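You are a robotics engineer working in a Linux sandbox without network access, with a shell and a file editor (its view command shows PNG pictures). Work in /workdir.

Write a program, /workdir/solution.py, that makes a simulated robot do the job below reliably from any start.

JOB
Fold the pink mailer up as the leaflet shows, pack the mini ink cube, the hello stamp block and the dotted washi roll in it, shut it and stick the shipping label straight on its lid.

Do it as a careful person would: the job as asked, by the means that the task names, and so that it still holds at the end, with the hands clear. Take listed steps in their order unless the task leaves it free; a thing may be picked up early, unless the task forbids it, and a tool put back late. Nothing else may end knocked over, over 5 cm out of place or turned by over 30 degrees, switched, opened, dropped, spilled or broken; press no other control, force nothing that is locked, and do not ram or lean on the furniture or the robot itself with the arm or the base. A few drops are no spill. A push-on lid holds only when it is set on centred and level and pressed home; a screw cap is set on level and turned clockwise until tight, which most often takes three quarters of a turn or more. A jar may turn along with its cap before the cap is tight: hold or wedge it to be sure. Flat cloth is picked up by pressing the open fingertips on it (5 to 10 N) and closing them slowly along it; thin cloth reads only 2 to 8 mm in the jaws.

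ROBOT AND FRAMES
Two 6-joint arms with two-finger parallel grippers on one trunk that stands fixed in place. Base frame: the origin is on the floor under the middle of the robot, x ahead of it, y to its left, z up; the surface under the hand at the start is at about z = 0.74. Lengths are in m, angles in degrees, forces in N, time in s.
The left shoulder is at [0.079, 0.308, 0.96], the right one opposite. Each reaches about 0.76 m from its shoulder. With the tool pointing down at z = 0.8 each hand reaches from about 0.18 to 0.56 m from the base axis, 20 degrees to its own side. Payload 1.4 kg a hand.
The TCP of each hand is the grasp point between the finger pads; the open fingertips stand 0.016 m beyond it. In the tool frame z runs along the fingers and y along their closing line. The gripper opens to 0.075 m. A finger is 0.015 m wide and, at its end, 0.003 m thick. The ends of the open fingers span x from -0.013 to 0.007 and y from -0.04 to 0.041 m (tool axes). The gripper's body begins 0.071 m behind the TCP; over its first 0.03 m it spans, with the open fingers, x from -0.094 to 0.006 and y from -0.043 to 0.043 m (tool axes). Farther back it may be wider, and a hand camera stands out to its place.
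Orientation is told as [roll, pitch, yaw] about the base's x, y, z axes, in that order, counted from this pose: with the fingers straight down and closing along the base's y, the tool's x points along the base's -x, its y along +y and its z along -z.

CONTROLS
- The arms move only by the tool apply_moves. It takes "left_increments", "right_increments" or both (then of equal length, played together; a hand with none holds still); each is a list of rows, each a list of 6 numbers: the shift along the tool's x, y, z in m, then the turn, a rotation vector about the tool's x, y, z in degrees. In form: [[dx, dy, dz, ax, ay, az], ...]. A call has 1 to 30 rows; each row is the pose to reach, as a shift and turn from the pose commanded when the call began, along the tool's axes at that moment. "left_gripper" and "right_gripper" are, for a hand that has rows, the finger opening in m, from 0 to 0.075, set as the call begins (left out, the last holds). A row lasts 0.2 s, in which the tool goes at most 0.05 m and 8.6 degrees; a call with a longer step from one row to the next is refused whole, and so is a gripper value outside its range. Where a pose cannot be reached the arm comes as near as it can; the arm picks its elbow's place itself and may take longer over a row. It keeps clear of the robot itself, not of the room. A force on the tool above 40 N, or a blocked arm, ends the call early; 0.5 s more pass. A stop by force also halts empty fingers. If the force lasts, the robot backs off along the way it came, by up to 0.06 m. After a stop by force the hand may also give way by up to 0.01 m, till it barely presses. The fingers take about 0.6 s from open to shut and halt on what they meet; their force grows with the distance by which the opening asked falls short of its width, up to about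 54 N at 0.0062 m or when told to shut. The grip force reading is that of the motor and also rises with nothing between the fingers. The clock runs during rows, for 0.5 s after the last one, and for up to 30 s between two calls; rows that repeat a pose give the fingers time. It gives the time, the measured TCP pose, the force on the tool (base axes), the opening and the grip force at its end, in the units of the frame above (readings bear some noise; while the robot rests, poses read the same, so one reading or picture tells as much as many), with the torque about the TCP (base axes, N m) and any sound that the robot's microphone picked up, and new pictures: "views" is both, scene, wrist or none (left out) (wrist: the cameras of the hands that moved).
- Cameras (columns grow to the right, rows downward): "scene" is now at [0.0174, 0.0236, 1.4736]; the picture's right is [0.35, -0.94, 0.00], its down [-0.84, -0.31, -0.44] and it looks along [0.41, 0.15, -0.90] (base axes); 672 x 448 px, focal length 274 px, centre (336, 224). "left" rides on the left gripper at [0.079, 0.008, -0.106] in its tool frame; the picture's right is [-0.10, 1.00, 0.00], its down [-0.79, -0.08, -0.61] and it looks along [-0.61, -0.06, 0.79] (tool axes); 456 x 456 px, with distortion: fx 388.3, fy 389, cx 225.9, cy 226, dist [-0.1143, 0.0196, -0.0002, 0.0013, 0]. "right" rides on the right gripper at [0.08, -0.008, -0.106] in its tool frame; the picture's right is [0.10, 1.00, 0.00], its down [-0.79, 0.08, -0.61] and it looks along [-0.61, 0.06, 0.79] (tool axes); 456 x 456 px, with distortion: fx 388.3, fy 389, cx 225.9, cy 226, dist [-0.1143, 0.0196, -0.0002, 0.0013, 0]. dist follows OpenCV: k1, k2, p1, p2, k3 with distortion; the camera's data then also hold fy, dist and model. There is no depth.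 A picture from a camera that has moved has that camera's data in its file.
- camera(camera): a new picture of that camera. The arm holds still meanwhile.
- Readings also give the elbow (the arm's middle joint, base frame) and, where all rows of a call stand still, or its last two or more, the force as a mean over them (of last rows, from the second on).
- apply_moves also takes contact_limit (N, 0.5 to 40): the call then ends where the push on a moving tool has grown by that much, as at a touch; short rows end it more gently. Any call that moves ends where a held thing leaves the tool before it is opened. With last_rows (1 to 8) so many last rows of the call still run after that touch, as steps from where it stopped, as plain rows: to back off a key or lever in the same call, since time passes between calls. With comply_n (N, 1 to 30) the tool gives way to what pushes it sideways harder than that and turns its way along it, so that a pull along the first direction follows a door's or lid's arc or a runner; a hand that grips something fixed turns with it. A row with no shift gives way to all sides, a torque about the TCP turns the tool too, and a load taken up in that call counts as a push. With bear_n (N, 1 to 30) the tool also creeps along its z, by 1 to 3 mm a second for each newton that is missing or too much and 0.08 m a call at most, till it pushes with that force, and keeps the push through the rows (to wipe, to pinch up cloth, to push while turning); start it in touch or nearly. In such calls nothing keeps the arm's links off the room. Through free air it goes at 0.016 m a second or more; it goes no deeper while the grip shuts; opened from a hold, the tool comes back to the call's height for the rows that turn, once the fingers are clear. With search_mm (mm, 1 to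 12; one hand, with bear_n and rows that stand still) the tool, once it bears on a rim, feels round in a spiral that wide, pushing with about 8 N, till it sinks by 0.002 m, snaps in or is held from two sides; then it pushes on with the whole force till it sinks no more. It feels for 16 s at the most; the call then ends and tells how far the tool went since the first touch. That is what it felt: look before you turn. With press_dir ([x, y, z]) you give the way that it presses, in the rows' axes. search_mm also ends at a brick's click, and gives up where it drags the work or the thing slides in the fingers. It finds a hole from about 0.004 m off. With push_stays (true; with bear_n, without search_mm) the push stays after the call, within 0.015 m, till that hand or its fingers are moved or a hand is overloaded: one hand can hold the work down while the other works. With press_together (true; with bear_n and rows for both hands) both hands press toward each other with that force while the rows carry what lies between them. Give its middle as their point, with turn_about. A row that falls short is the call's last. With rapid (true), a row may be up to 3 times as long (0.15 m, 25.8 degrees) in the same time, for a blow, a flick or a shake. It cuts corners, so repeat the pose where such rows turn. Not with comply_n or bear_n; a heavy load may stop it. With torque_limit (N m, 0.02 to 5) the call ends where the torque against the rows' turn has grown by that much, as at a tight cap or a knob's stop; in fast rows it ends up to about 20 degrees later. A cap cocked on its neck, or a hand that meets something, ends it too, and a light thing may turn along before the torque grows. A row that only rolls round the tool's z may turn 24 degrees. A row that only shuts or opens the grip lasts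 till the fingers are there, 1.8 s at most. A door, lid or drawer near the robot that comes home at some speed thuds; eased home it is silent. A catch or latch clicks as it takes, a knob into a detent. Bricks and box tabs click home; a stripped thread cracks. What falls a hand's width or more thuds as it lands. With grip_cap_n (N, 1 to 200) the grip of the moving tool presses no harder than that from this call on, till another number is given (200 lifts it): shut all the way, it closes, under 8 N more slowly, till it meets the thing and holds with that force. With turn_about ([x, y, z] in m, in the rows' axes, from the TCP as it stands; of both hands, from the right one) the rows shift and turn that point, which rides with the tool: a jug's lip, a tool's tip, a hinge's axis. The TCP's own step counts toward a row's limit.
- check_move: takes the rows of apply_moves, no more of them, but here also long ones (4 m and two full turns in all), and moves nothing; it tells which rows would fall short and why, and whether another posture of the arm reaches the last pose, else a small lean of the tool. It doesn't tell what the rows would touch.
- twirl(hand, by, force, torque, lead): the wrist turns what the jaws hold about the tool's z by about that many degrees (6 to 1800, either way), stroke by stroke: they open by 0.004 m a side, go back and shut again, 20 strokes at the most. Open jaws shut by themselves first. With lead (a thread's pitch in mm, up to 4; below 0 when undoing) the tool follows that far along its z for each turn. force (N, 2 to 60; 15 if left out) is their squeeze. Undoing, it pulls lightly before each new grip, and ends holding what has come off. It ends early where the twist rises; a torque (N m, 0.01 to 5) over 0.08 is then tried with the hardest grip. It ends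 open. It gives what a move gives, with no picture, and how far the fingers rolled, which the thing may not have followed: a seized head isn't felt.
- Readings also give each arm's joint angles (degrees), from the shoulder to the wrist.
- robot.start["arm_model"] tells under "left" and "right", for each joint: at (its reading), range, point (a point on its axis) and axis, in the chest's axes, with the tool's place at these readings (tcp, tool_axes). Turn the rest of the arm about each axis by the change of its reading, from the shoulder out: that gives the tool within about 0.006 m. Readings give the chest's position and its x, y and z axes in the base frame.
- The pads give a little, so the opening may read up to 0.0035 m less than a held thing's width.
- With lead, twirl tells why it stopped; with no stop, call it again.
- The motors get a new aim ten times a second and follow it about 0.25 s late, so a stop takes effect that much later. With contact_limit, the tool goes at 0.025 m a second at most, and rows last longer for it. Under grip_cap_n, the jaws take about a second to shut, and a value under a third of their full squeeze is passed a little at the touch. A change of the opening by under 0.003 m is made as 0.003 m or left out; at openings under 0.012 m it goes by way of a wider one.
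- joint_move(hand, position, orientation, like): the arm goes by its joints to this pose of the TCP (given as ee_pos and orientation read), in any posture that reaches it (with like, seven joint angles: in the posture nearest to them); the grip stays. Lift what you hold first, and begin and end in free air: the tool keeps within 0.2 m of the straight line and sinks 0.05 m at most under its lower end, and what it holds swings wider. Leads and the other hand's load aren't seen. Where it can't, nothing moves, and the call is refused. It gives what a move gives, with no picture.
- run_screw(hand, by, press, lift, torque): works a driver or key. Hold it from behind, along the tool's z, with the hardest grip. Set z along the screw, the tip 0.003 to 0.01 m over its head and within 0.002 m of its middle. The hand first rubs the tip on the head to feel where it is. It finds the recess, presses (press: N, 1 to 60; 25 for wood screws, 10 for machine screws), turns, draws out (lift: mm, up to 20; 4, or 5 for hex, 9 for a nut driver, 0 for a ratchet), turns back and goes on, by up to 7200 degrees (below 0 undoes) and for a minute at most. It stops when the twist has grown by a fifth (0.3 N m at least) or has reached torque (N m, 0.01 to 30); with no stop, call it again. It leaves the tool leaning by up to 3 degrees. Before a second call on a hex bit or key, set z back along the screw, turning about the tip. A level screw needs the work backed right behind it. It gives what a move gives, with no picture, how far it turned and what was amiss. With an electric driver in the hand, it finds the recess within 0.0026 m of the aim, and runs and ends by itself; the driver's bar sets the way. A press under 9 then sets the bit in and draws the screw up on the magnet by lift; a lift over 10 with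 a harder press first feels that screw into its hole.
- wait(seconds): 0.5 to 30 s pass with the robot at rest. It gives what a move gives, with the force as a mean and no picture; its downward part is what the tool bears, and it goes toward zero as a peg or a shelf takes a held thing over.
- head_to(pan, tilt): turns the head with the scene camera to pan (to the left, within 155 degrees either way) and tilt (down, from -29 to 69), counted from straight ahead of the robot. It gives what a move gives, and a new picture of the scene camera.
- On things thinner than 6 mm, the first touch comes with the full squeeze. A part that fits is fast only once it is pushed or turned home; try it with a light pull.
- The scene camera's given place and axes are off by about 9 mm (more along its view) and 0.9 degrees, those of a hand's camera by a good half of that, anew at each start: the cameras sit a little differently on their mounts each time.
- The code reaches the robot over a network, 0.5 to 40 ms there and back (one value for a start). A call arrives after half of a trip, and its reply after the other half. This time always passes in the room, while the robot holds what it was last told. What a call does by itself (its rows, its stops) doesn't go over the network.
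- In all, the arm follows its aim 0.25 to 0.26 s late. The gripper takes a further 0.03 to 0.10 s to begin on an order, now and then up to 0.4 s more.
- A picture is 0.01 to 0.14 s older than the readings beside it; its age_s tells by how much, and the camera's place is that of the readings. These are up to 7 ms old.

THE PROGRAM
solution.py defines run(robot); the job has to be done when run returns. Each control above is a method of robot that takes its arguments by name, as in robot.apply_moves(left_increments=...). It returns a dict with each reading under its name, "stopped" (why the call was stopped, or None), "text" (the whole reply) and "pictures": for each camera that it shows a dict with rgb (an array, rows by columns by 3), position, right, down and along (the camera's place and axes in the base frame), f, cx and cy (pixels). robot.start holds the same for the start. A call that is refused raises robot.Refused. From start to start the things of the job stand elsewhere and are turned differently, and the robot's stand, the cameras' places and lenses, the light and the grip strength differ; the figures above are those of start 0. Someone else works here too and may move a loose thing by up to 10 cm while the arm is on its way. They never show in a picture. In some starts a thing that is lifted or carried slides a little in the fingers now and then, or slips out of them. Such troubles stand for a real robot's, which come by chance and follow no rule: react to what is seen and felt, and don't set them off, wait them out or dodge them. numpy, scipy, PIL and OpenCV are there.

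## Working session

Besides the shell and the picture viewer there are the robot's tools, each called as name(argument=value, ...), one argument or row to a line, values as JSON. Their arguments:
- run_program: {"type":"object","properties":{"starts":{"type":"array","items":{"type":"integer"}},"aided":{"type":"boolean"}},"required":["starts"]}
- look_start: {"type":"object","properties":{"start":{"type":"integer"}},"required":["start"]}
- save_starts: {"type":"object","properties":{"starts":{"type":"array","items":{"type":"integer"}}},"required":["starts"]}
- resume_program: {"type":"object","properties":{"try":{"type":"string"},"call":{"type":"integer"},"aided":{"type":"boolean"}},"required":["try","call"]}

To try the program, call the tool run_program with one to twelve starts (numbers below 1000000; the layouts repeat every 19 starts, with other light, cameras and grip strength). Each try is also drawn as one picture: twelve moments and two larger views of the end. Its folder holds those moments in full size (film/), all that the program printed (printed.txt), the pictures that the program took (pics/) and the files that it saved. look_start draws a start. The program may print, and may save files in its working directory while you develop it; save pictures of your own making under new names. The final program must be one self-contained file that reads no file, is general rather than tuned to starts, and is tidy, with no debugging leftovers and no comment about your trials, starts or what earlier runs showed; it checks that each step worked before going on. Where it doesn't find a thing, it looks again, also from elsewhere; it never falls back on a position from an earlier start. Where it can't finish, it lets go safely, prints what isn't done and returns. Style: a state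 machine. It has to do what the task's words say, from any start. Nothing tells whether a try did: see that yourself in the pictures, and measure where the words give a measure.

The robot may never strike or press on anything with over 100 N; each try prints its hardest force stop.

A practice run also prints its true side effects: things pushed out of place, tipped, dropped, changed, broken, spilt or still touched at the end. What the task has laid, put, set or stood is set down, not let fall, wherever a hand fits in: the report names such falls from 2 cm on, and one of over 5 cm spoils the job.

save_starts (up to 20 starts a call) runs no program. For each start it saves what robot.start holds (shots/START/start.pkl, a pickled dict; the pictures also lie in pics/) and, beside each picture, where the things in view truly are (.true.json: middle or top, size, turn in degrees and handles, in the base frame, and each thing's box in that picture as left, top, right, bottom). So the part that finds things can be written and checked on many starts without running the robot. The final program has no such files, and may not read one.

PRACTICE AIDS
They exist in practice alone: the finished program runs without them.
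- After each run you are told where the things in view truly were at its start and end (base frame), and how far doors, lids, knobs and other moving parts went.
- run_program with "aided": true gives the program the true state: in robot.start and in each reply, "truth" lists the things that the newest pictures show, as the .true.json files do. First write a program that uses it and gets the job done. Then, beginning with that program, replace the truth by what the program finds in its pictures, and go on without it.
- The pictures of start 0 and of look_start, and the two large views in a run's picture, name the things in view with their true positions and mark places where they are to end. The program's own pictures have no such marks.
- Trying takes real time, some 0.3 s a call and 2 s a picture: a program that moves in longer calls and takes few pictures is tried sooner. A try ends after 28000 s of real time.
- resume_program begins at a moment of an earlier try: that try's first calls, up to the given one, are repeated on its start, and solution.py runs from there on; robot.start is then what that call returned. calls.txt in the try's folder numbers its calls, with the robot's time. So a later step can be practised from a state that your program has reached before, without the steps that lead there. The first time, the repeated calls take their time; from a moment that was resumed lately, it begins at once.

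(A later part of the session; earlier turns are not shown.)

run_program(
  starts=[133,135,136,138,142,145],
  aided=true,
)

```text
start 133: the program ran to its end; ended at 853 s after 609 calls; force stops 0; side effects: none; picture: runs/088_start133/film.png
truly, at the start (base frame, m): pink mailer middle [0.348, 0.098, 0.75], turned -86.0 degrees; mini ink cube middle [0.437, 0.487, 0.758], turned -99.0 degrees; pink mailer inside top [0.352, 0.098, 0.752], turned -86.0 degrees; hello stamp block middle [0.502, 0.32, 0.758], turned 161.0 degrees; dotted washi roll middle [0.361, 0.406, 0.757], turned 118.0 degrees; shipping label middle [0.397, -0.196, 0.824], turned -90.0 degrees; pink mailer right front ear middle [0.279, -0.01, 0.75], turned to -0.0 degrees (shut 90.0, open 0.0); pink mailer front wall middle [0.271, 0.092, 0.75], turned to 0.0 degrees (shut 90.0, open 0.0); pink mailer left inner wall middle [0.336, 0.266, 0.75], turned to -0.0 degrees (shut 90.0, open 0.0); pink mailer right outer wall middle [0.356, -0.012, 0.75], turned to 0.0 degrees (shut 90.0, open 0.0); pink mailer right wall top middle [0.359, -0.041, 0.75], turned to -0.0 degrees (shut 90.0, open 0.0); pink mailer left wall top middle [0.338, 0.237, 0.75], turned to -0.0 degrees (shut 90.0, open 0.0); pink mailer right inner wall middle [0.361, -0.07, 0.75], turned to -0.0 degrees (shut 90.0, open 0.0); pink mailer left outer wall middle [0.34, 0.208, 0.75], turned to 0.0 degrees (shut 90.0, open 0.0); green project mat middle [0.382, 0.119, 0.744], turned -90.0 degrees; pink mailer right back ear middle [0.432, 0.002, 0.75], turned to 0.0 degrees (shut 90.0, open 0.0)
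truly, at the end (base frame, m): pink mailer middle [0.359, 0.123, 0.75], turned -96.0 degrees; mini ink cube middle [0.344, 0.159, 0.761], turned -94.0 degrees; pink mailer inside top [0.363, 0.123, 0.752], turned -96.0 degrees; hello stamp block middle [0.345, 0.094, 0.761], turned 175.0 degrees; dotted washi roll middle [0.388, 0.129, 0.76], turned 112.0 degrees; shipping label middle [0.397, -0.196, 0.824], turned -90.0 degrees; label feeder middle [0.442, -0.196, 0.786], turned -90.0 degrees; pink mailer left lid wing middle [0.421, 0.209, 0.854], turned to 0.0 degrees (shut 90.0, open 0.0); pink mailer left wall top middle [0.367, 0.203, 0.804], turned to 80.3 degrees (shut 90.0, open 0.0); pink mailer left outer wall middle [0.367, 0.206, 0.777], turned to 89.5 degrees (shut 90.0, open 0.0); pink mailer left inner wall middle [0.366, 0.199, 0.779], turned to 98.8 degrees (shut 90.0, open 0.0); pink mailer tuck flap middle [0.413, 0.118, 0.926], turned to 1.1 degrees (shut 90.0, open 0.0); pink mailer front wall middle [0.307, 0.128, 0.777], turned to 89.8 degrees (shut 90.0, open 0.0); pink mailer lid middle [0.412, 0.118, 0.853], turned to -1.0 degrees (shut 90.0, open 0.0); pink mailer back wall middle [0.41, 0.118, 0.777], turned to 89.5 degrees (shut 90.0, open 0.0); green project mat middle [0.383, 0.12, 0.744], turned -90.0 degrees
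truly, parts that move: pink mailer right front ear turns from 90 (shut) to 0 (open) degrees: -0 at the start, -0 to 154.1 on the way, 89.4 at the end; pink mailer front wall turns from 90 (shut) to 0 (open) degrees: 0 at the start, 0 to 90 on the way, 89.8 at the end; pink mailer left inner wall turns from 90 (shut) to 0 (open) degrees: -0 at the start, -0 to 110.2 on the way, 98.8 at the end; pink mailer right outer wall turns from 90 (shut) to 0 (open) degrees: 0 at the start, 0 to 90.5 on the way, 89.5 at the end; pink mailer right wall top turns from 90 (shut) to 0 (open) degrees: -0 at the start, -0.3 to 98.7 on the way, 80.5 at the end; pink mailer left wall top turns from 90 (shut) to 0 (open) degrees: -0 at the start, -0 to 98.8 on the way, 80.3 at the end; pink mailer right inner wall turns from 90 (shut) to 0 (open) degrees: -0 at the start, -0 to 110.7 on the way, 98.6 at the end; pink mailer left outer wall turns from 90 (shut) to 0 (open) degrees: 0 at the start, 0 to 90.5 on the way, 89.5 at the end
stand_back: the back wall does not stand
wing: the left hand finds no free way
wing: the left hand finds no free way
wing: the left hand finds no free way
wing: the left hand finds no free way
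Not done: shutting it, sticking the label on

start 135: the program ran to its end; ended at 374 s after 290 calls; force stops 0; side effects: none; picture: runs/088_start135/film.png
truly, at the start (base frame, m): pink mailer middle [0.341, 0.043, 0.75], turned -93.0 degrees; mini ink cube middle [0.498, 0.384, 0.758], turned -16.0 degrees; pink mailer inside top [0.345, 0.043, 0.752], turned -93.0 degrees; hello stamp block middle [0.541, 0.198, 0.758], turned -128.0 degrees; dotted washi roll middle [0.28, 0.331, 0.757], turned 128.0 degrees; shipping label middle [0.396, -0.226, 0.824], turned -89.0 degrees; pink mailer right front ear middle [0.26, -0.055, 0.75], turned to -0.0 degrees (shut 90.0, open 0.0); pink mailer front wall middle [0.263, 0.047, 0.75], turned to 0.0 degrees (shut 90.0, open 0.0); pink mailer right outer wall middle [0.336, -0.067, 0.75], turned to 0.0 degrees (shut 90.0, open 0.0); pink mailer right wall top middle [0.335, -0.097, 0.75], turned to -0.0 degrees (shut 90.0, open 0.0); pink mailer right inner wall middle [0.333, -0.125, 0.75], turned to -0.0 degrees (shut 90.0, open 0.0); pink mailer right back ear middle [0.413, -0.063, 0.75], turned to 0.0 degrees (shut 90.0, open 0.0); green project mat middle [0.374, 0.088, 0.744], turned -89.0 degrees; pink mailer back wall middle [0.419, 0.04, 0.75], turned to -0.0 degrees (shut 90.0, open 0.0); pink mailer left front ear middle [0.269, 0.149, 0.75], turned to -0.0 degrees (shut 90.0, open 0.0); pink mailer left outer wall middle [0.346, 0.153, 0.75], turned to 0.0 degrees (shut 90.0, open 0.0)
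truly, at the end (base frame, m): pink mailer middle [0.351, 0.088, 0.75], turned -95.0 degrees; mini ink cube middle [0.498, 0.384, 0.758], turned -16.0 degrees; pink mailer inside top [0.355, 0.088, 0.752], turned -95.0 degrees; hello stamp block middle [0.428, 0.43, 0.758], turned -180.0 degrees; dotted washi roll middle [0.391, 0.359, 0.757], turned 130.0 degrees; shipping label middle [0.396, -0.226, 0.824], turned -89.0 degrees; label feeder middle [0.442, -0.225, 0.786], turned -89.0 degrees; pink mailer left inner wall middle [0.365, 0.257, 0.751], turned to -0.0 degrees (shut 90.0, open 0.0); pink mailer left wall top middle [0.363, 0.228, 0.751], turned to -0.0 degrees (shut 90.0, open 0.0); pink mailer left front ear middle [0.302, 0.173, 0.784], turned to 90.3 degrees (shut 90.0, open 0.0); pink mailer left outer wall middle [0.36, 0.198, 0.751], turned to 0.0 degrees (shut 90.0, open 0.0); pink mailer right inner wall middle [0.337, -0.08, 0.751], turned to 0.0 degrees (shut 90.0, open 0.0); pink mailer left back ear middle [0.433, 0.184, 0.762], turned to 0.0 degrees (shut 90.0, open 0.0); pink mailer right wall top middle [0.339, -0.051, 0.75], turned to -0.0 degrees (shut 90.0, open 0.0); pink mailer right front ear middle [0.272, -0.008, 0.767], turned to 0.0 degrees (shut 90.0, open 0.0); pink mailer left lid wing middle [0.501, 0.167, 0.799], turned to 0.0 degrees (shut 90.0, open 0.0)
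truly, parts that move: pink mailer right front ear turns from 90 (shut) to 0 (open) degrees: -0 at the start, -0 to -0 on the way, 0 at the end; pink mailer front wall turns from 90 (shut) to 0 (open) degrees: 0 at the start, 0 to 75.4 on the way, 40.5 at the end; pink mailer right outer wall turns from 90 (shut) to 0 (open) degrees: 0 at the start, -0.2 to 0 on the way, 0 at the end; pink mailer right wall top turns from 90 (shut) to 0 (open) degrees: -0 at the start, -0.1 to -0 on the way, -0 at the end; pink mailer right inner wall turns from 90 (shut) to 0 (open) degrees: -0 at the start, -0 to 0.1 on the way, 0 at the end; pink mailer right back ear turns from 90 (shut) to 0 (open) degrees: 0 at the start, 0 to 0 on the way, 0 at the end; pink mailer back wall turns from 90 (shut) to 0 (open) degrees: -0 at the start, -0 to 71.7 on the way, 27.8 at the end; pink mailer left front ear turns from 90 (shut) to 0 (open) degrees: -0 at the start, -0 to 153.1 on the way, 90.3 at the end
stand_back: a move was cut short (out of reach)
stand_back: a move was cut short (out of reach)
stand_back: a move was cut short (out of reach)
stand_back: a move was cut short (out of reach)
Not done: folding the mailer up, packing it, shutting it, sticking the label on

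start 136: the program ran to its end; ended at 1088 s after 776 calls; force stops 0; side effects: none; picture: runs/088_start136/film.png
truly, at the start (base frame, m): pink mailer middle [0.244, 0.058, 0.75], turned -89.0 degrees; mini ink cube middle [0.448, 0.404, 0.758], turned -136.0 degrees; pink mailer inside top [0.248, 0.058, 0.752], turned -89.0 degrees; hello stamp block middle [0.343, 0.413, 0.758], turned -12.0 degrees; dotted washi roll middle [0.476, 0.325, 0.757], turned -48.0 degrees; shipping label middle [0.339, -0.256, 0.824], turned -89.0 degrees; pink mailer back wall middle [0.322, 0.059, 0.75], turned to -0.0 degrees (shut 90.0, open 0.0); pink mailer right outer wall middle [0.246, -0.052, 0.75], turned to 0.0 degrees (shut 90.0, open 0.0); pink mailer right back ear middle [0.322, -0.044, 0.75], turned to 0.0 degrees (shut 90.0, open 0.0); green project mat middle [0.319, 0.059, 0.744], turned -89.0 degrees; pink mailer right wall top middle [0.246, -0.082, 0.75], turned to -0.0 degrees (shut 90.0, open 0.0); pink mailer front wall middle [0.167, 0.057, 0.75], turned to 0.0 degrees (shut 90.0, open 0.0); pink mailer right inner wall middle [0.247, -0.111, 0.75], turned to -0.0 degrees (shut 90.0, open 0.0); pink mailer lid middle [0.399, 0.06, 0.75], turned to -0.0 degrees (shut 90.0, open 0.0); pink mailer right lid wing middle [0.401, -0.031, 0.75], turned to 0.0 degrees (shut 90.0, open 0.0); pink mailer left back ear middle [0.319, 0.161, 0.75], turned to 0.0 degrees (shut 90.0, open 0.0)
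truly, at the end (base frame, m): shipping label middle [0.347, 0.045, 0.803], turned -89.0 degrees; label feeder middle [0.385, -0.255, 0.786], turned -89.0 degrees; pink mailer left wall top middle [0.346, 0.145, 0.804], turned to 80.0 degrees (shut 90.0, open 0.0); pink mailer left inner wall middle [0.346, 0.141, 0.779], turned to 99.2 degrees (shut 90.0, open 0.0); pink mailer right wall top middle [0.348, -0.015, 0.804], turned to 81.3 degrees (shut 90.0, open 0.0); pink mailer right outer wall middle [0.348, -0.019, 0.777], turned to 89.5 degrees (shut 90.0, open 0.0); pink mailer right inner wall middle [0.347, -0.012, 0.779], turned to 97.9 degrees (shut 90.0, open 0.0); pink mailer lid middle [0.347, 0.065, 0.801], turned to 91.4 degrees (shut 90.0, open 0.0); pink mailer front wall middle [0.295, 0.064, 0.777], turned to 89.2 degrees (shut 90.0, open 0.0); pink mailer tuck flap middle [0.298, 0.064, 0.776], turned to 88.2 degrees (shut 90.0, open 0.0); pink mailer back wall middle [0.398, 0.065, 0.777], turned to 91.3 degrees (shut 90.0, open 0.0)
truly, parts that move: pink mailer back wall turns from 90 (shut) to 0 (open) degrees: -0 at the start, -0 to 146.4 on the way, 91.3 at the end; pink mailer right outer wall turns from 90 (shut) to 0 (open) degrees: 0 at the start, 0 to 90.5 on the way, 89.5 at the end; pink mailer right back ear turns from 90 (shut) to 0 (open) degrees: 0 at the start, -9 to 155 on the way, 90.2 at the end; pink mailer right wall top turns from 90 (shut) to 0 (open) degrees: -0 at the start, -0.2 to 98.9 on the way, 81.3 at the end; pink mailer front wall turns from 90 (shut) to 0 (open) degrees: 0 at the start, 0 to 90.5 on the way, 89.2 at the end; pink mailer right inner wall turns from 90 (shut) to 0 (open) degrees: -0 at the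 start, -0 to 110.7 on the way, 97.9 at the end; pink mailer lid turns from 90 (shut) to 0 (open) degrees: -0 at the start, -8.7 to 91.5 on the way, 91.4 at the end; pink mailer right lid wing turns from 90 (shut) to 0 (open) degrees: 0 at the start, 0 to 156.7 on the way, 93 at the end
The mailer is folded, packed, shut and labelled.

start 138: the program ran to its end; ended at 1129 s after 779 calls; force stops 1, the hardest at 40 N; side effects: none; picture: runs/088_start138/film.png
truly, at the start (base frame, m): pink mailer middle [0.287, -0.03, 0.75], turned -90.0 degrees; mini ink cube middle [0.496, 0.133, 0.758], turned -40.0 degrees; pink mailer inside top [0.291, -0.03, 0.752], turned -90.0 degrees; hello stamp block middle [0.27, 0.34, 0.758], turned 53.0 degrees; dotted washi roll middle [0.303, 0.22, 0.757], turned 138.0 degrees; shipping label middle [0.378, -0.345, 0.824], turned -90.0 degrees; pink mailer right outer wall middle [0.287, -0.14, 0.75], turned to 0.0 degrees (shut 90.0, open 0.0); pink mailer right back ear middle [0.364, -0.133, 0.75], turned to 0.0 degrees (shut 90.0, open 0.0); pink mailer back wall middle [0.365, -0.03, 0.75], turned to -0.0 degrees (shut 90.0, open 0.0); pink mailer right wall top middle [0.287, -0.17, 0.75], turned to -0.0 degrees (shut 90.0, open 0.0); pink mailer left inner wall middle [0.287, 0.138, 0.75], turned to -0.0 degrees (shut 90.0, open 0.0); green project mat middle [0.362, -0.03, 0.744], turned -90.0 degrees; pink mailer right inner wall middle [0.287, -0.199, 0.75], turned to -0.0 degrees (shut 90.0, open 0.0); pink mailer left wall top middle [0.287, 0.109, 0.75], turned to -0.0 degrees (shut 90.0, open 0.0); pink mailer right front ear middle [0.211, -0.133, 0.75], turned to -0.0 degrees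 (shut 90.0, open 0.0); pink mailer right lid wing middle [0.442, -0.121, 0.75], turned to 0.0 degrees (shut 90.0, open 0.0)
truly, at the end (base frame, m): shipping label middle [0.367, -0.042, 0.803], turned -89.0 degrees; label feeder middle [0.424, -0.345, 0.786], turned -90.0 degrees; pink mailer right wall top middle [0.369, -0.101, 0.804], turned to 79.7 degrees (shut 90.0, open 0.0); pink mailer left wall top middle [0.367, 0.059, 0.804], turned to 79.7 degrees (shut 90.0, open 0.0); pink mailer right outer wall middle [0.369, -0.104, 0.777], turned to 89.6 degrees (shut 90.0, open 0.0); pink mailer right inner wall middle [0.369, -0.097, 0.779], turned to 99.4 degrees (shut 90.0, open 0.0); pink mailer left inner wall middle [0.367, 0.056, 0.779], turned to 99.4 degrees (shut 90.0, open 0.0)
truly, parts that move: pink mailer right outer wall turns from 90 (shut) to 0 (open) degrees: 0 at the start, -0.1 to 90.5 on the way, 89.6 at the end; pink mailer right back ear turns from 90 (shut) to 0 (open) degrees: 0 at the start, -8.8 to 156.5 on the way, 90.1 at the end; pink mailer back wall turns from 90 (shut) to 0 (open) degrees: -0 at the start, -0.1 to 146.2 on the way, 91.2 at the end; pink mailer right wall top turns from 90 (shut) to 0 (open) degrees: -0 at the start, -0.3 to 98.7 on the way, 79.7 at the end; pink mailer left inner wall turns from 90 (shut) to 0 (open) degrees: -0 at the start, -0 to 110 on the way, 99.4 at the end; pink mailer right inner wall turns from 90 (shut) to 0 (open) degrees: -0 at the start, -0 to 110.1 on the way, 99.4 at the end; pink mailer left wall top turns from 90 (shut) to 0 (open) degrees: -0 at the start, -0 to 98.5 on the way, 79.7 at the end; pink mailer right front ear turns from 90 (shut) to 0 (open) degrees: -0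 at the start, -0 to 155.1 on the way, 89.4 at the end
stand_back: the back wall does not stand
The mailer is folded, packed, shut and labelled.

start 142: the program ran to its end; ended at 374 s after 289 calls; force stops 0; side effects: km box right inner is still touched; picture: runs/088_start142/film.png
truly, at the start (base frame, m): pink mailer middle [0.394, 0.002, 0.75], turned -89.0 degrees; mini ink cube middle [0.301, 0.192, 0.758], turned -7.0 degrees; pink mailer inside top [0.398, 0.002, 0.752], turned -89.0 degrees; hello stamp block middle [0.609, 0.216, 0.758], turned 114.0 degrees; dotted washi roll middle [0.438, 0.296, 0.757], turned -146.0 degrees; shipping label middle [0.489, -0.312, 0.824], turned -89.0 degrees; pink mailer left inner wall middle [0.392, 0.171, 0.75], turned to -0.0 degrees (shut 90.0, open 0.0); pink mailer left wall top middle [0.392, 0.142, 0.75], turned to -0.0 degrees (shut 90.0, open 0.0); pink mailer left front ear middle [0.316, 0.103, 0.75], turned to -0.0 degrees (shut 90.0, open 0.0); pink mailer left outer wall middle [0.393, 0.112, 0.75], turned to 0.0 degrees (shut 90.0, open 0.0); pink mailer right front ear middle [0.319, -0.101, 0.75], turned to -0.0 degrees (shut 90.0, open 0.0); pink mailer front wall middle [0.317, 0.001, 0.75], turned to 0.0 degrees (shut 90.0, open 0.0); pink mailer right outer wall middle [0.396, -0.108, 0.75], turned to 0.0 degrees (shut 90.0, open 0.0); pink mailer right wall top middle [0.396, -0.138, 0.75], turned to -0.0 degrees (shut 90.0, open 0.0); pink mailer left back ear middle [0.469, 0.105, 0.75], turned to 0.0 degrees (shut 90.0, open 0.0); pink mailer right inner wall middle [0.397, -0.167, 0.75], turned to -0.0 degrees (shut 90.0, open 0.0)
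truly, at the end (base frame, m): pink mailer middle [0.351, 0.005, 0.751], turned -95.0 degrees; mini ink cube middle [0.395, 0.356, 0.758], turned 0.0 degrees; pink mailer inside top [0.355, 0.005, 0.752], turned -95.0 degrees; hello stamp block middle [0.595, 0.261, 0.758], turned -180.0 degrees; shipping label middle [0.49, -0.312, 0.824], turned -89.0 degrees; pink mailer right inner wall middle [0.336, -0.163, 0.75], turned to 0.0 degrees (shut 90.0, open 0.0); pink mailer right wall top middle [0.339, -0.134, 0.75], turned to -0.0 degrees (shut 90.0, open 0.0); pink mailer right outer wall middle [0.341, -0.104, 0.751], turned to -0.0 degrees (shut 90.0, open 0.0); pink mailer right front ear middle [0.269, -0.09, 0.763], turned to 0.1 degrees (shut 90.0, open 0.0); pink mailer right back ear middle [0.415, -0.103, 0.763], turned to 0.0 degrees (shut 90.0, open 0.0); pink mailer left inner wall middle [0.367, 0.173, 0.751], turned to -0.0 degrees (shut 90.0, open 0.0); pink mailer left wall top middle [0.364, 0.144, 0.751], turned to -0.0 degrees (shut 90.0, open 0.0); pink mailer left outer wall middle [0.361, 0.115, 0.751], turned to 0.0 degrees (shut 90.0, open 0.0); pink mailer right lid wing middle [0.484, -0.098, 0.802], turned to 0.0 degrees (shut 90.0, open 0.0); pink mailer front wall middle [0.278, 0.012, 0.764], turned to 30.9 degrees (shut 90.0, open 0.0); pink mailer left front ear middle [0.297, 0.09, 0.783], turned to 89.7 degrees (shut 90.0, open 0.0)
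truly, parts that move: pink mailer left inner wall turns from 90 (shut) to 0 (open) degrees: -0 at the start, -0 to -0 on the way, -0 at the end; pink mailer left wall top turns from 90 (shut) to 0 (open) degrees: -0 at the start, -0 to -0 on the way, -0 at the end; pink mailer left front ear turns from 90 (shut) to 0 (open) degrees: -0 at the start, -0 to 154 on the way, 89.7 at the end; pink mailer left outer wall turns from 90 (shut) to 0 (open) degrees: 0 at the start, 0 to 0.1 on the way, 0 at the end; pink mailer right front ear turns from 90 (shut) to 0 (open) degrees: -0 at the start, -0 to 0.1 on the way, 0.1 at the end; pink mailer front wall turns from 90 (shut) to 0 (open) degrees: 0 at the start, 0 to 59.6 on the way, 30.9 at the end; pink mailer right outer wall turns from 90 (shut) to 0 (open) degrees: 0 at the start, 0 to 0.2 on the way, -0 at the end; pink mailer right wall top turns from 90 (shut) to 0 (open) degrees: -0 at the start, -0 to -0 on the way, -0 at the end
make_room: the ink cube has been moved
stand_ear: the mailer does not look as expected
lift_front: the front wall does not stay up
stand_back: a move was cut short (out of reach)
stand_back: a move was cut short (out of reach)
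stand_back: a move was cut short (out of reach)

start 145: the program ran to its end; ended at 865 s after 628 calls; force stops 0; side effects: none; picture: runs/088_start145/film.png
truly, at the start (base frame, m): pink mailer middle [0.361, 0.146, 0.75], turned -104.0 degrees; mini ink cube middle [0.25, 0.336, 0.758], turned -121.0 degrees; pink mailer inside top [0.365, 0.145, 0.752], turned -104.0 degrees; hello stamp block middle [0.501, 0.469, 0.758], turned 121.0 degrees; dotted washi roll middle [0.519, 0.283, 0.757], turned -36.0 degrees; shipping label middle [0.428, -0.197, 0.824], turned -91.0 degrees; pink mailer right inner wall middle [0.319, -0.018, 0.75], turned to -0.0 degrees (shut 90.0, open 0.0); pink mailer right wall top middle [0.326, 0.01, 0.75], turned to -0.0 degrees (shut 90.0, open 0.0); pink mailer right front ear middle [0.261, 0.066, 0.75], turned to -0.0 degrees (shut 90.0, open 0.0); pink mailer right outer wall middle [0.334, 0.039, 0.75], turned to 0.0 degrees (shut 90.0, open 0.0); pink mailer right back ear middle [0.41, 0.028, 0.75], turned to 0.0 degrees (shut 90.0, open 0.0); pink mailer left inner wall middle [0.403, 0.309, 0.75], turned to -0.0 degrees (shut 90.0, open 0.0); pink mailer left front ear middle [0.312, 0.264, 0.75], turned to -0.0 degrees (shut 90.0, open 0.0); pink mailer front wall middle [0.286, 0.165, 0.75], turned to 0.0 degrees (shut 90.0, open 0.0); pink mailer left wall top middle [0.396, 0.281, 0.75], turned to -0.0 degrees (shut 90.0, open 0.0); green project mat middle [0.417, 0.119, 0.744], turned -91.0 degrees
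truly, at the end (base frame, m): pink mailer middle [0.363, 0.114, 0.75], turned -90.0 degrees; mini ink cube middle [0.344, 0.143, 0.761], turned -180.0 degrees; pink mailer inside top [0.367, 0.114, 0.752], turned -90.0 degrees; hello stamp block middle [0.347, 0.083, 0.761], turned 179.0 degrees; dotted washi roll middle [0.392, 0.12, 0.76], turned -46.0 degrees; shipping label middle [0.428, -0.197, 0.824], turned -91.0 degrees; label feeder middle [0.474, -0.197, 0.786], turned -91.0 degrees; pink mailer left lid wing middle [0.417, 0.205, 0.854], turned to 0.0 degrees (shut 90.0, open 0.0); pink mailer left wall top middle [0.363, 0.194, 0.804], turned to 79.9 degrees (shut 90.0, open 0.0); pink mailer left outer wall middle [0.363, 0.197, 0.777], turned to 89.6 degrees (shut 90.0, open 0.0); pink mailer left inner wall middle [0.363, 0.19, 0.779], turned to 99.2 degrees (shut 90.0, open 0.0); pink mailer tuck flap middle [0.418, 0.113, 0.926], turned to 1.1 degrees (shut 90.0, open 0.0); pink mailer lid middle [0.416, 0.113, 0.853], turned to -0.9 degrees (shut 90.0, open 0.0); pink mailer front wall middle [0.312, 0.114, 0.777], turned to 89.8 degrees (shut 90.0, open 0.0); pink mailer right lid wing middle [0.397, 0.042, 0.855], turned to 90.4 degrees (shut 90.0, open 0.0); pink mailer right wall top middle [0.363, 0.033, 0.804], turned to 79.8 degrees (shut 90.0, open 0.0)
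truly, parts that move: pink mailer right inner wall turns from 90 (shut) to 0 (open) degrees: -0 at the start, -0 to 110.2 on the way, 99.3 at the end; pink mailer right wall top turns from 90 (shut) to 0 (open) degrees: -0 at the start, -0.2 to 99 on the way, 79.8 at the end; pink mailer right front ear turns from 90 (shut) to 0 (open) degrees: -0 at the start, -0 to 153.7 on the way, 89.4 at the end; pink mailer right outer wall turns from 90 (shut) to 0 (open) degrees: 0 at the start, -0.1 to 90.5 on the way, 89.6 at the end; pink mailer right back ear turns from 90 (shut) to 0 (open) degrees: 0 at the start, -6.1 to 154.9 on the way, 89.4 at the end; pink mailer left inner wall turns from 90 (shut) to 0 (open) degrees: -0 at the start, -0 to 110.1 on the way, 99.2 at the end; pink mailer left front ear turns from 90 (shut) to 0 (open) degrees: -0 at the start, -0 to 152.7 on the way, 89.4 at the end; pink mailer front wall turns from 90 (shut) to 0 (open) degrees: 0 at the start, 0 to 90.1 on the way, 89.8 at the end
stand_back: the back wall does not stand
wing: the left hand finds no free way
wing: the left hand finds no free way
wing: the left hand finds no free way
wing: the left hand finds no free way
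Not done: shutting it, sticking the label on
```

```bash
cd /workdir && cat src/50_motion.py src/55_hand.py
```

```text
# ---------------------------------------------------------------------------------------------
# Moving the arms

JOINT_DRAG = vec(0.28, 0.68, 0.54, 0.36, 0.48, 0.38)  # degrees by which friction holds a joint back
JOINT_GIVE = np.degrees(1 / vec(80, 80, 80, 10, 10, 10))  # degrees per N m
ROW_TIME = 0.2


def in_steps(paths, shift, twist):
    """Splits the legs of equally long paths alike, so that no step is longer than given."""
    steps = {hand: [] for hand in paths}
    for leg in range(len(next(iter(paths.values()))) - 1):
        spans = np.array([apart(poses[leg], poses[leg + 1]) for poses in paths.values()])
        count = max(1, int(np.ceil((spans / (shift, twist)).max() - 0.05)))
        for hand, poses in paths.items():
            steps[hand] += [blend(poses[leg], poses[leg + 1], (k + 1) / count) for k in range(count)]
    return steps


def shortfall(reply):
    for length, angle in re.findall(r"short by ([\d.]+) m and ([\d.]+) degrees", reply["text"]):
        if float(length) > 0.008 or float(angle) > 6:
            return "out of reach"
    return None


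class Arm:
    """What one arm has been told."""

    def __init__(self, hand, reply):
        self.hand = hand
        self.goal = read_joints(reply, hand)
        self.command = read_pose(reply, hand)
        self.heading = np.zeros(6)
        self.trim = np.zeros(6)
        self.push = np.zeros(3)
        self.in_step = False

    def levers(self):
        chain = Chain(self.hand, self.goal)
        return chain.levers(chain.pose[:3, 3]) / 1000

    def give(self):
        """How far the joints are told to go beyond the goal for the sake of the push."""
        return self.levers() @ self.push * (JOINT_GIVE + JOINT_FLEX)


class Body:
    """Moves the fingertips along true paths, allowing for the arms' errors, friction and give."""

    def __init__(self, robot, tracker):
        self.robot, self.tracker, self.reply = robot, tracker, robot.start
        self.arms = {hand: Arm(hand, self.reply) for hand in HANDS}
        self.clicked = False

    # -- readings

    def note(self, reply):
        self.reply = reply
        self.clicked |= "click" in str(reply.get("heard"))

    def chain(self, hand, q):
        return true_chain(hand, q, self.tracker.errors(hand), self.arms[hand].heading[0])

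    def torques(self, hand):
        arm = self.arms[hand]
        return (arm.goal + arm.give() - read_joints(self.reply, hand)) / JOINT_GIVE

    def force(self, hand):
        """What the fingertips exert, told from how far the soft joints are held back."""
        levers = self.arms[hand].levers()
        return np.linalg.solve(levers.T * JOINT_GIVE @ levers, levers.T * JOINT_GIVE @ self.torques(hand))

    def joints(self, hand):
        return read_joints(self.reply, hand) - JOINT_FLEX * self.torques(hand)

    def pose(self, hand):
        """Where the hand is."""
        return self.chain(hand, self.joints(hand)).pose

    def goal(self, hand):
        """Where the hand was last sent."""
        return true_chain(hand, self.arms[hand].goal, self.tracker.errors(hand)).pose

    def gap(self, hand):
        return 1000 * self.reply[hand + "_finger_gap"]

    def view(self, name):
        picture = self.robot.camera(camera=name)["pictures"][name]
        view = View(name, picture, {hand: self.joints(hand) for hand in HANDS},
                    {hand: self.arms[hand].heading[0] for hand in HANDS}, {hand: self.gap(hand) for hand in HANDS})
        self.tracker.aim(view)
        return view

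    def joints_for(self, hand, pose):
        """The joint readings at which the hand truly has a pose, and their room to the limits."""
        asked, errors = pose, self.tracker.errors(hand)
        for _ in range(3):
            q, room = solve_arm(hand, asked)
            asked = Chain(hand, q).pose @ inverse(true_chain(hand, q, errors).pose) @ pose
        return solve_arm(hand, asked)

    # -- commands

    def command_for(self, hand, q, push):
        """The pose to ask for, so that the joints come to q and the fingertips exert push."""
        arm = self.arms[hand]
        heading = np.clip(arm.heading + (q - arm.goal) / 0.06, -1, 1)
        arm.trim *= (1 - np.abs(heading - arm.heading) / 2) * np.exp(-np.abs(q - arm.goal) / 3)
        arm.goal, arm.heading, arm.push = q, heading, push
        lead = JOINT_DRAG * heading + arm.trim + arm.give()
        lead[0] += JOINT_PLAY[0] * heading[0]
        return Chain(hand, q + lead).pose

    def send(self, commands, grips=None, jolts=0, **options):
        """Plays lists of commanded poses, one a row. Card that slides in the fingers only interrupts them, and so do
        the given number of jolts to the resting hand, as from card that snaps into place."""
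        to_tcp = frame(-TIP_BEYOND_TCP * EZ)
        excuses = 6 * ["left the tool"] + jolts * [f"({hand} hand): the force" for hand in HANDS if hand not in commands]
        while len(next(iter(commands.values()))):
            commands = in_steps({hand: [self.arms[hand].command] + poses for hand, poses in commands.items()}, 46, 8)
            arguments = dict(options)
            for hand, poses in commands.items():
                back = inverse(self.arms[hand].command @ to_tcp)
                steps = [back @ pose @ to_tcp for pose in poses[:30]]
                arguments[hand + "_increments"] = [[*(step[:3, 3] / 1000).tolist(), *rotvec_of(step[:3, :3]).tolist()]
                                                   for step in steps]
                if hand in (grips or {}):
                    arguments[hand + "_gripper"] = float(np.clip(grips[hand], 0, OPEN)) / 1000
            try:
                self.note(self.robot.apply_moves(**arguments))
                problem = self.reply["stopped"] or shortfall(self.reply)
            except self.robot.Refused as refusal:
                problem = str(refusal)
            excuse = problem and next((words for words in excuses if words in problem), None)
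            if excuse:
                excuses.remove(excuse)
                done = int(re.search(r"row (\d+)", problem + " row 1").group(1)) - 1
                for hand, arm in self.arms.items():
                    commands.setdefault(hand, [arm.command] * len(poses))
                    arm.command = read_pose(self.reply, hand)
            elif problem:
                for hand in HANDS if self.reply["stopped"] else commands:
                    self.arms[hand] = Arm(hand, self.reply)
                raise Trouble(f"a move was cut short ({problem})")
            else:
                done = 30
                for hand, poses in commands.items():
                    self.arms[hand].command = poses[:30][-1]
            commands = {hand: poses[done:] for hand, poses in commands.items()}

    def play(self, joint_paths, pushes=None, grips=None, **options):
        """Plays joint paths together; a hand's push changes evenly to its new value."""
        count = max(len(path) for path in joint_paths.values())
        commands = {}
        for hand, path in joint_paths.items():
            path = list(path) + [path[-1]] * (count - len(path))
            push = np.asarray((pushes or {}).get(hand, np.zeros(3)), float)
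            if push.ndim == 1:
                old = self.arms[hand].push
                push = [old + (push - old) * min(1.0, (k + 1) / min(count, 2)) for k in range(count)]
            commands[hand] = [self.command_for(hand, q, push[min(k, len(push) - 1)]) for k, q in enumerate(path)]
        self.send(commands, grips, **options)

    def follow(self, paths, speed=60.0, pushes=None, grips=None, **options):
        """Leads the hands straight through their lists of poses, in step with each other."""
        legs = max(len(path) for path in paths.values())
        stops = {hand: [self.goal(hand)] + list(path) + [path[-1]] * (legs - len(path)) for hand, path in paths.items()}
        joint_paths = {hand: [] for hand in paths}
        for hand, poses in in_steps(stops, speed * ROW_TIME, min(6.0, speed / 8)).items():
            for pose in poses:
                q, room = self.joints_for(hand, pose)
                if room < 1:
                    raise Trouble(f"the {hand} hand cannot reach {pose[:3, 3].round()}")
                joint_paths[hand].append(q)
        self.play(joint_paths, pushes, grips, **options)

    def move(self, hand, *poses, speed=60.0, push=(0, 0, 0), gap=None, **options):
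        self.follow({hand: poses}, speed, {hand: push}, None if gap is None else {hand: gap}, **options)

    def grip(self, hand, gap, **options):
        """Sets the fingers' opening and waits for them."""
        self.send({hand: [self.arms[hand].command] * 2}, {hand: gap}, **options)

    def settle(self, *hands, within=0.7, tries=3):
        """Trims the command until the free hands are where they were sent."""
        for _ in range(tries):
            astray = [hand for hand in hands if apart(self.pose(hand), self.goal(hand))[0] > within]
            for hand in astray:
                arm = self.arms[hand]
                miss = arm.goal - read_joints(self.reply, hand)
                miss[0] += JOINT_PLAY[0] * arm.heading[0]
                turned_back = (miss * arm.heading < 0) & (np.abs(miss) > 0.08)
                arm.trim = np.where(turned_back, 0, arm.trim + miss)
                arm.heading = np.where(turned_back, np.sign(miss), arm.heading)
            if astray:
                self.play({hand: [self.arms[hand].goal] for hand in astray})

    def get_in_step(self, hand):
        """Makes the commanded pose known again by naming it outright. Needs free air."""
        pose = read_pose(self.reply, hand)
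        position = (place(pose, -TIP_BEYOND_TCP * EZ) + MAT_HEIGHT * EZ) / 1000
        try:
            self.note(self.robot.joint_move(hand=hand, position=position.tolist(), like=self.reply[hand + "_joint angles"],
                                            orientation=list(self.reply[hand + "_orientation"])))
        except self.robot.Refused:
            return
        self.arms[hand] = Arm(hand, self.reply)
        self.arms[hand].command, self.arms[hand].in_step = pose, True

    def swing(self, targets, grips=None, speed=130.0):
        """Takes free hands to poses by turning their joints evenly."""
        ends, count = {}, 1
        for hand, pose in targets.items():
            if not self.arms[hand].in_step:
                self.get_in_step(hand)
            ends[hand], room = self.joints_for(hand, pose)
            if room < 1:
                raise Trouble(f"the {hand} hand cannot reach {pose[:3, 3].round()}")
            poses = [Chain(hand, q).pose for q in np.linspace(self.arms[hand].goal, ends[hand], 9)]
            spans = np.array([apart(a, b) for a, b in zip(poses, poses[1:])])
            count = max(count, int(np.ceil(8 * (spans / (speed * ROW_TIME, 6.5)).max())))
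        shares = np.r_[np.arange(1, count), count - 0.4, count - 0.1, count] / count
        self.play({hand: self.arms[hand].goal + np.outer(shares, q - self.arms[hand].goal) for hand, q in ends.items()},
                  grips=grips)


# ---------------------------------------------------------------------------------------------
# Keeping clear of the room

FEEDER = ((-16, 106), (-60, 60), (0, 74))  # in the label's frame
LEAFLET_FOOT, LEAFLET_SLOPE = 235.0, 0.535  # it leans back behind the mat
BOOTH_WALLS = 568.0  # to either side of the mat's middle


class Room:
    """Where things are, and whether an arm can go among them."""

    def __init__(self, body):
        self.body, self.tracker = body, body.tracker
        self.mat = None
        self.load = None  # the hand that holds an item, the item, and the pose in which it was taken
        self.label = Thing("shipping label", "white", (75, 50, 75), 180, ground=["black"])
        self.items = [Item("washi roll", "purple", (41, 41, 17), 15, (23, 6), 45),
                      Item("ink cube", "teal", (42, 42, 18), 90, (-20, 28), 26),
                      Item("stamp block", "tan", (52, 34, 19), 180, (-15, -33), 28)]
        self.fixed, self.parked = None, {}

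    def find_mat(self):
        view = self.body.view("scene")
        self.mat = find_mat(view, self.tracker.evidence(view, "green"))
        self.furnish()
        return view

    def furnish(self):
        """Takes note of the walls, the leaflet and whatever else stands behind the mat, and of the label's feeder."""
        leaflet = [(LEAFLET_FOOT + LEAFLET_SLOPE * (z + 9) + x, y, z) for x, y, z in lattice((0, 2), (-215, 215), (0, 258))]
        walls = [lattice((-700, 460), side * (BOOTH_WALLS + vec(0, 1)), (0, 520)) for side in (1, -1)]
        lumps = [place(self.mat, lump) for lump in (leaflet, lattice((280, 282), (-520, 520), (0, 110)), *walls)]
        if self.label.pose is not None:
            lumps.append(place(self.label.pose, lattice(*FEEDER)))
        self.fixed = skin(lumps + [lattice(*BASE_PLATE)], 16)
        for hand in HANDS:
            poses = [stance((270, y * SIDE[hand], 200), 180) for y in range(450, 200, -15)]
            self.parked[hand] = next((pose for pose in poses if self.allows(
                hand, [pose, shifted(pose, 20 * SIDE[hand] * EY)], OPEN, self.fixed, 25)), poses[-1])

    def other_arm(self, hand):
        other = OTHER[hand]
        return skin(arm_lumps(other, self.body.chain(other, self.body.joints(other)), self.body.gap(other))[:-3], 20)

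    def obstacles(self, hand, but=None):
        """Points on everything except one thing and the hand's own arm."""
        things = [thing.points() for thing in (*self.items, self.label) if thing.pose is not None and thing is not but]
        return np.vstack([self.fixed, card_points(self.tracker.panels()), self.other_arm(hand), *things])

    def room_at(self, hand, joints, gap, points, enough=-np.inf):
        """The least clearance over a list of joint angles; the search ends once it is not enough."""
        least = np.inf
        for q in joints:
            least = min(least, clearance(hand, self.body.chain(hand, q), gap, points))
            if least < enough:
                break
        return least

    def allows(self, hand, poses, gap, points, margin=5.0):
        """Whether the hand reaches the poses and keeps a margin from the points there."""
        if min(solve_arm(hand, pose)[1] for pose in poses) < 0:
            return False
        joints, spare = zip(*(self.body.joints_for(hand, pose) for pose in poses))
        return min(spare) > 4 and self.room_at(hand, joints, gap, points, margin) >= margin

    def travel(self, hand, pose, gap):
        """Takes a free hand to a pose by the first of several ways that keeps clear of everything."""
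        start, points = self.body.goal(hand), self.obstacles(hand)
        ways = [[start, pose]]
        detours = ((20, 0), (60, 0), (20, 60), (60, 60), (110, 0), (110, 70), (40, 140), (110, 140), (180, 70))
        for level, (rise, aside) in itertools.product(sorted((start[2, 3], pose[2, 3]), reverse=True), detours):
            first, last = (shifted(end, vec(0, aside * SIDE[hand], max(level + rise - end[2, 3], 0))) for end in (start, pose))
            ways += [[start, last, pose], [start, first, pose], [start, first, last, pose]]
        ways += [[start, shifted(start, 50 * EZ), self.parked[hand], shifted(pose, vec(0, aside * SIDE[hand], 70)), pose]
                 for aside in (0, 70)]
        ends = [self.body.joints_for(hand, end)[0] for end in (start, pose)]
        wanted, best, chosen = min(14.0, self.room_at(hand, ends, gap, points)) - 2, -np.inf, None
        for way in itertools.takewhile(lambda _: best < wanted, ways):
            joints, spare = zip(*(self.body.joints_for(hand, stop) for stop in way))
            if min(spare[1:]) >= 1:
                path = np.vstack([np.linspace(a, b, int(np.abs((a - b) * (2, 2, 2, 1, 1, 0.7)).max() / 4) + 3)[1:]
                                  for a, b in zip(joints, joints[1:])])
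                room = self.room_at(hand, path, gap, points, best)
                if room > best:
                    best, chosen = room, way
        require(best > min(wanted, 4) - 3, f"the {hand} hand finds no free way")
        for stop in chosen[1:]:
            self.body.swing({hand: stop}, {hand: gap})

    def park(self, hand):
        self.travel(hand, self.parked[hand], OPEN)

    def vantage(self, hand, target, camera_side, lean, towards, distance):
        """Brings a hand's camera to look at a point, if there is room for that. Returns the picture or None."""
        rotation = stance(target, SIDE[hand] * camera_side, (lean, SIDE[hand] * towards))
        pose = rotation @ frame(-place(CAMERA_MOUNT[hand], distance * EZ))
        if not self.allows(hand, [pose], OPEN, self.obstacles(hand), 24):
            return None
        self.travel(hand, pose, OPEN)
        return self.body.view(hand)

    def sees(self, thing, view):
        if view is None or not thing.find(view, self.tracker.robot_mask(view), self.mat):
            return False
        if PANELS["floor"].covers(place(inverse(self.tracker.box), [thing.pose[:3, 3]]))[0]:
            thing.find(view, self.tracker.robot_mask(view), self.mat, CARD)
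        return True

    def search(self, thing):
        """Finds a thing with the scene camera, or else by looking over the mat with the hands' cameras."""
        view = self.body.view("scene")
        if self.sees(thing, view):
            return
        for hand in HANDS:
            self.park(hand)
        view = self.body.view("scene")
        if self.sees(thing, view):
            return
        spots = place(self.mat, lattice((-130, 10, 150), (-320, -160, 0, 160, 320), [thing.height]))
        hidden = view.read(cv2.blur(1 - view.tinted("green") - view.tinted("pink"), (45, 45)), spots)
        for spot in spots[np.argsort(-hidden)]:
            hand = "left" if spot[1] > 0 else "right"
            home = SIDE[hand] * atan2(*(SHOULDER[hand] - spot)[1::-1])
            views = (self.vantage(hand, spot, home + side, -18, home + side, 270) for side in (0, -90, 60))
            if self.sees(thing, next((view for view in views if view), None)):
                return
        raise Trouble(f"the {thing.name} is nowhere to be seen")

    def look(self, hands=HANDS, bent=None):
        """Fits the mailer to new pictures. bent gives the likely angles of the creases that were just worked."""
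        tracker = self.tracker
        views = [self.body.view(name) for name in (*hands, "scene")]
        tracker.loosen(4, 2.5)
        for crease, angle in (bent or {}).items():
            tracker.expect(crease, angle, 6)
        state, cover = tracker.state, tracker.cover
        for reach, twist in ((0, 0), (30, 20), (130, 60), (130, 180)):
            tracker.state, tracker.cover = state.copy(), cover.copy()
            if reach:
                tracker.aim(views[-1])
                tracker.find_box(views[-1], plan_of(tracker.box), reach, twist)
            for crease in bent or {}:
                tracker.find_angle(views, crease)
            if reach or tracker.misfit(views[-1]) < 0.08:
                tracker.update(views)
                if tracker.agreement() > 0.55:
                    return views
        tracker.state, tracker.cover = state, cover
        raise Trouble("the mailer does not look as expected")


class Hand:
    """A hand at work on the mailer. Poses and pushes are told in the mailer's frame as for the left hand;
    the right hand mirrors them."""

    def __init__(self, name, room):
        self.name, self.room, self.body, self.tracker = name, room, room.body, room.tracker
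        self.mirror = np.diag([1.0, SIDE[name], 1.0, 1.0])
        self.holds = None

    def axes(self):
        return (self.tracker.box @ self.mirror)[:3, :3]

    def world(self, pose):
        return self.tracker.box @ self.mirror @ pose @ self.mirror

    def local(self, pose):
        return self.mirror @ inverse(self.tracker.box) @ pose @ self.mirror

    def here(self):
        return self.local(self.body.goal(self.name))

    def miss(self):
        """By how much the fingertips are off where they were sent."""
        return (self.local(self.body.pose(self.name)) - self.here())[:3, 3]

    def gap(self):
        return self.body.gap(self.name)

    def angle(self, crease):
        return self.tracker.angles[f"{self.name} {crease}"]

    def expect(self, angles):
        for crease, angle in angles.items():
            self.tracker.expect(f"{self.name} {crease}", angle, 4)

    def roomiest(self, poses):
        """The pose in which the shut hand is clearest of its limits, the room and the other arm."""
        points = np.vstack([self.room.fixed, self.room.other_arm(self.name)])
        solutions = [self.body.joints_for(self.name, self.world(pose)) for pose in poses]
        return poses[np.argmax([min(spare, self.room.room_at(self.name, [q], 0, points)) for q, spare in solutions])]

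    def travel(self, pose, gap=0):
        self.let_go()
        self.room.travel(self.name, self.world(pose), gap)

    def approach(self, pose, gap=0):
        """Goes to a pose near the mailer and looks from there; follows if the mailer has been moved."""
        for _ in range(3):
            self.travel(pose, gap)
            self.room.look([self.name])
            if apart(self.here(), pose)[0] < 8:
                return
        raise Trouble("the mailer does not stay in its place")

    def go(self, *poses, push=(0, 0, 0), **options):
        self.body.move(self.name, *map(self.world, poses), push=np.array(push, float) @ self.axes().T, **options)

    def by(self, *shift, **options):
        self.go(shifted(self.here(), vec(*shift)), **options)

    def stroke(self, poses, pushes, speed=60.0, **options):
        """Goes through poses, each with its own push."""
        last, was = self.here(), self.body.arms[self.name].push @ self.axes()
        rows, forces = [], []
        for pose, push in zip(poses, np.array(pushes, float)):
            steps = in_steps({self.name: [last, pose]}, speed * ROW_TIME, 6)[self.name]
            rows += steps
            forces += list(np.linspace(was, push, len(steps) + 1)[1:])
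            last, was = pose, push
        self.go(*rows, push=forces, speed=1.5 * speed, **options)

    def settle(self):
        self.body.settle(self.name)

    def pinch(self, force, **options):
        self.body.grip(self.name, 0, grip_cap_n=force, **options)

    def dwell(self, seconds):
        self.body.note(self.body.robot.wait(seconds=seconds))

    def let_go(self):
        """Ends a hold and lifts the hand off."""
        if self.holds:
            pinching, self.holds = self.holds == "pinch", None
            self.go(self.here())
            if pinching:
                self.go(self.here(), gap=30, grip_cap_n=200)
            self.by(0, 0, 45 if pinching else 20)
            self.body.arms[self.name].in_step = False

    def back_off(self):
        """Draws the hand out from wherever a failed step has left it."""
        self.let_go()
        self.go(self.local(self.body.pose(self.name)))
        if norm(card_points(self.tracker.panels()) - self.body.pose(self.name)[:3, 3]).min() < 25:
            self.go(self.here() @ frame(-45 * EZ), speed=40)
        self.body.arms[self.name].in_step = False

    def stand_by(self):
        """Waits beside the mailer, with the camera on it."""
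        self.travel(stance((0, 225, 125), 90, (20, 90)), OPEN)
```

```bash
cd /workdir && dev/lg 88 | cut -c1-200 | head -50
```

```text
133: 167 stand_back l;!the back wall does not stand;529 wing l;!the left hand finds no free way;545 wing left f1;!the left hand finds no free way;562 wing left f2;!the left hand finds no free way;579 

135: 239 stand_back l;!a move was cut short (out of reach);253 stand_back left f1;!a move was cut short (out of reach);258 stand_back left f2;!a move was cut short (out of reach);261 stand_back left f

136: 775 done r;!! The mailer is folded, packed, shut and labelled.;

138: 238 stand_back l;!the back wall does not stand;778 done r;!! The mailer is folded, packed, shut and labelled.;

142: 74 make_room l;!the ink cube has been moved;165 stand_ear l;!the mailer does not look as expected;205 lift_front l;!the front wall does not stay up;255 stand_back l;!a move was cut short (out of 

145: 197 stand_back l;!the back wall does not stand;547 wing l;!the left hand finds no free way;563 wing left f1;!the left hand finds no free way;580 wing left f2;!the left hand finds no free way;597 
```

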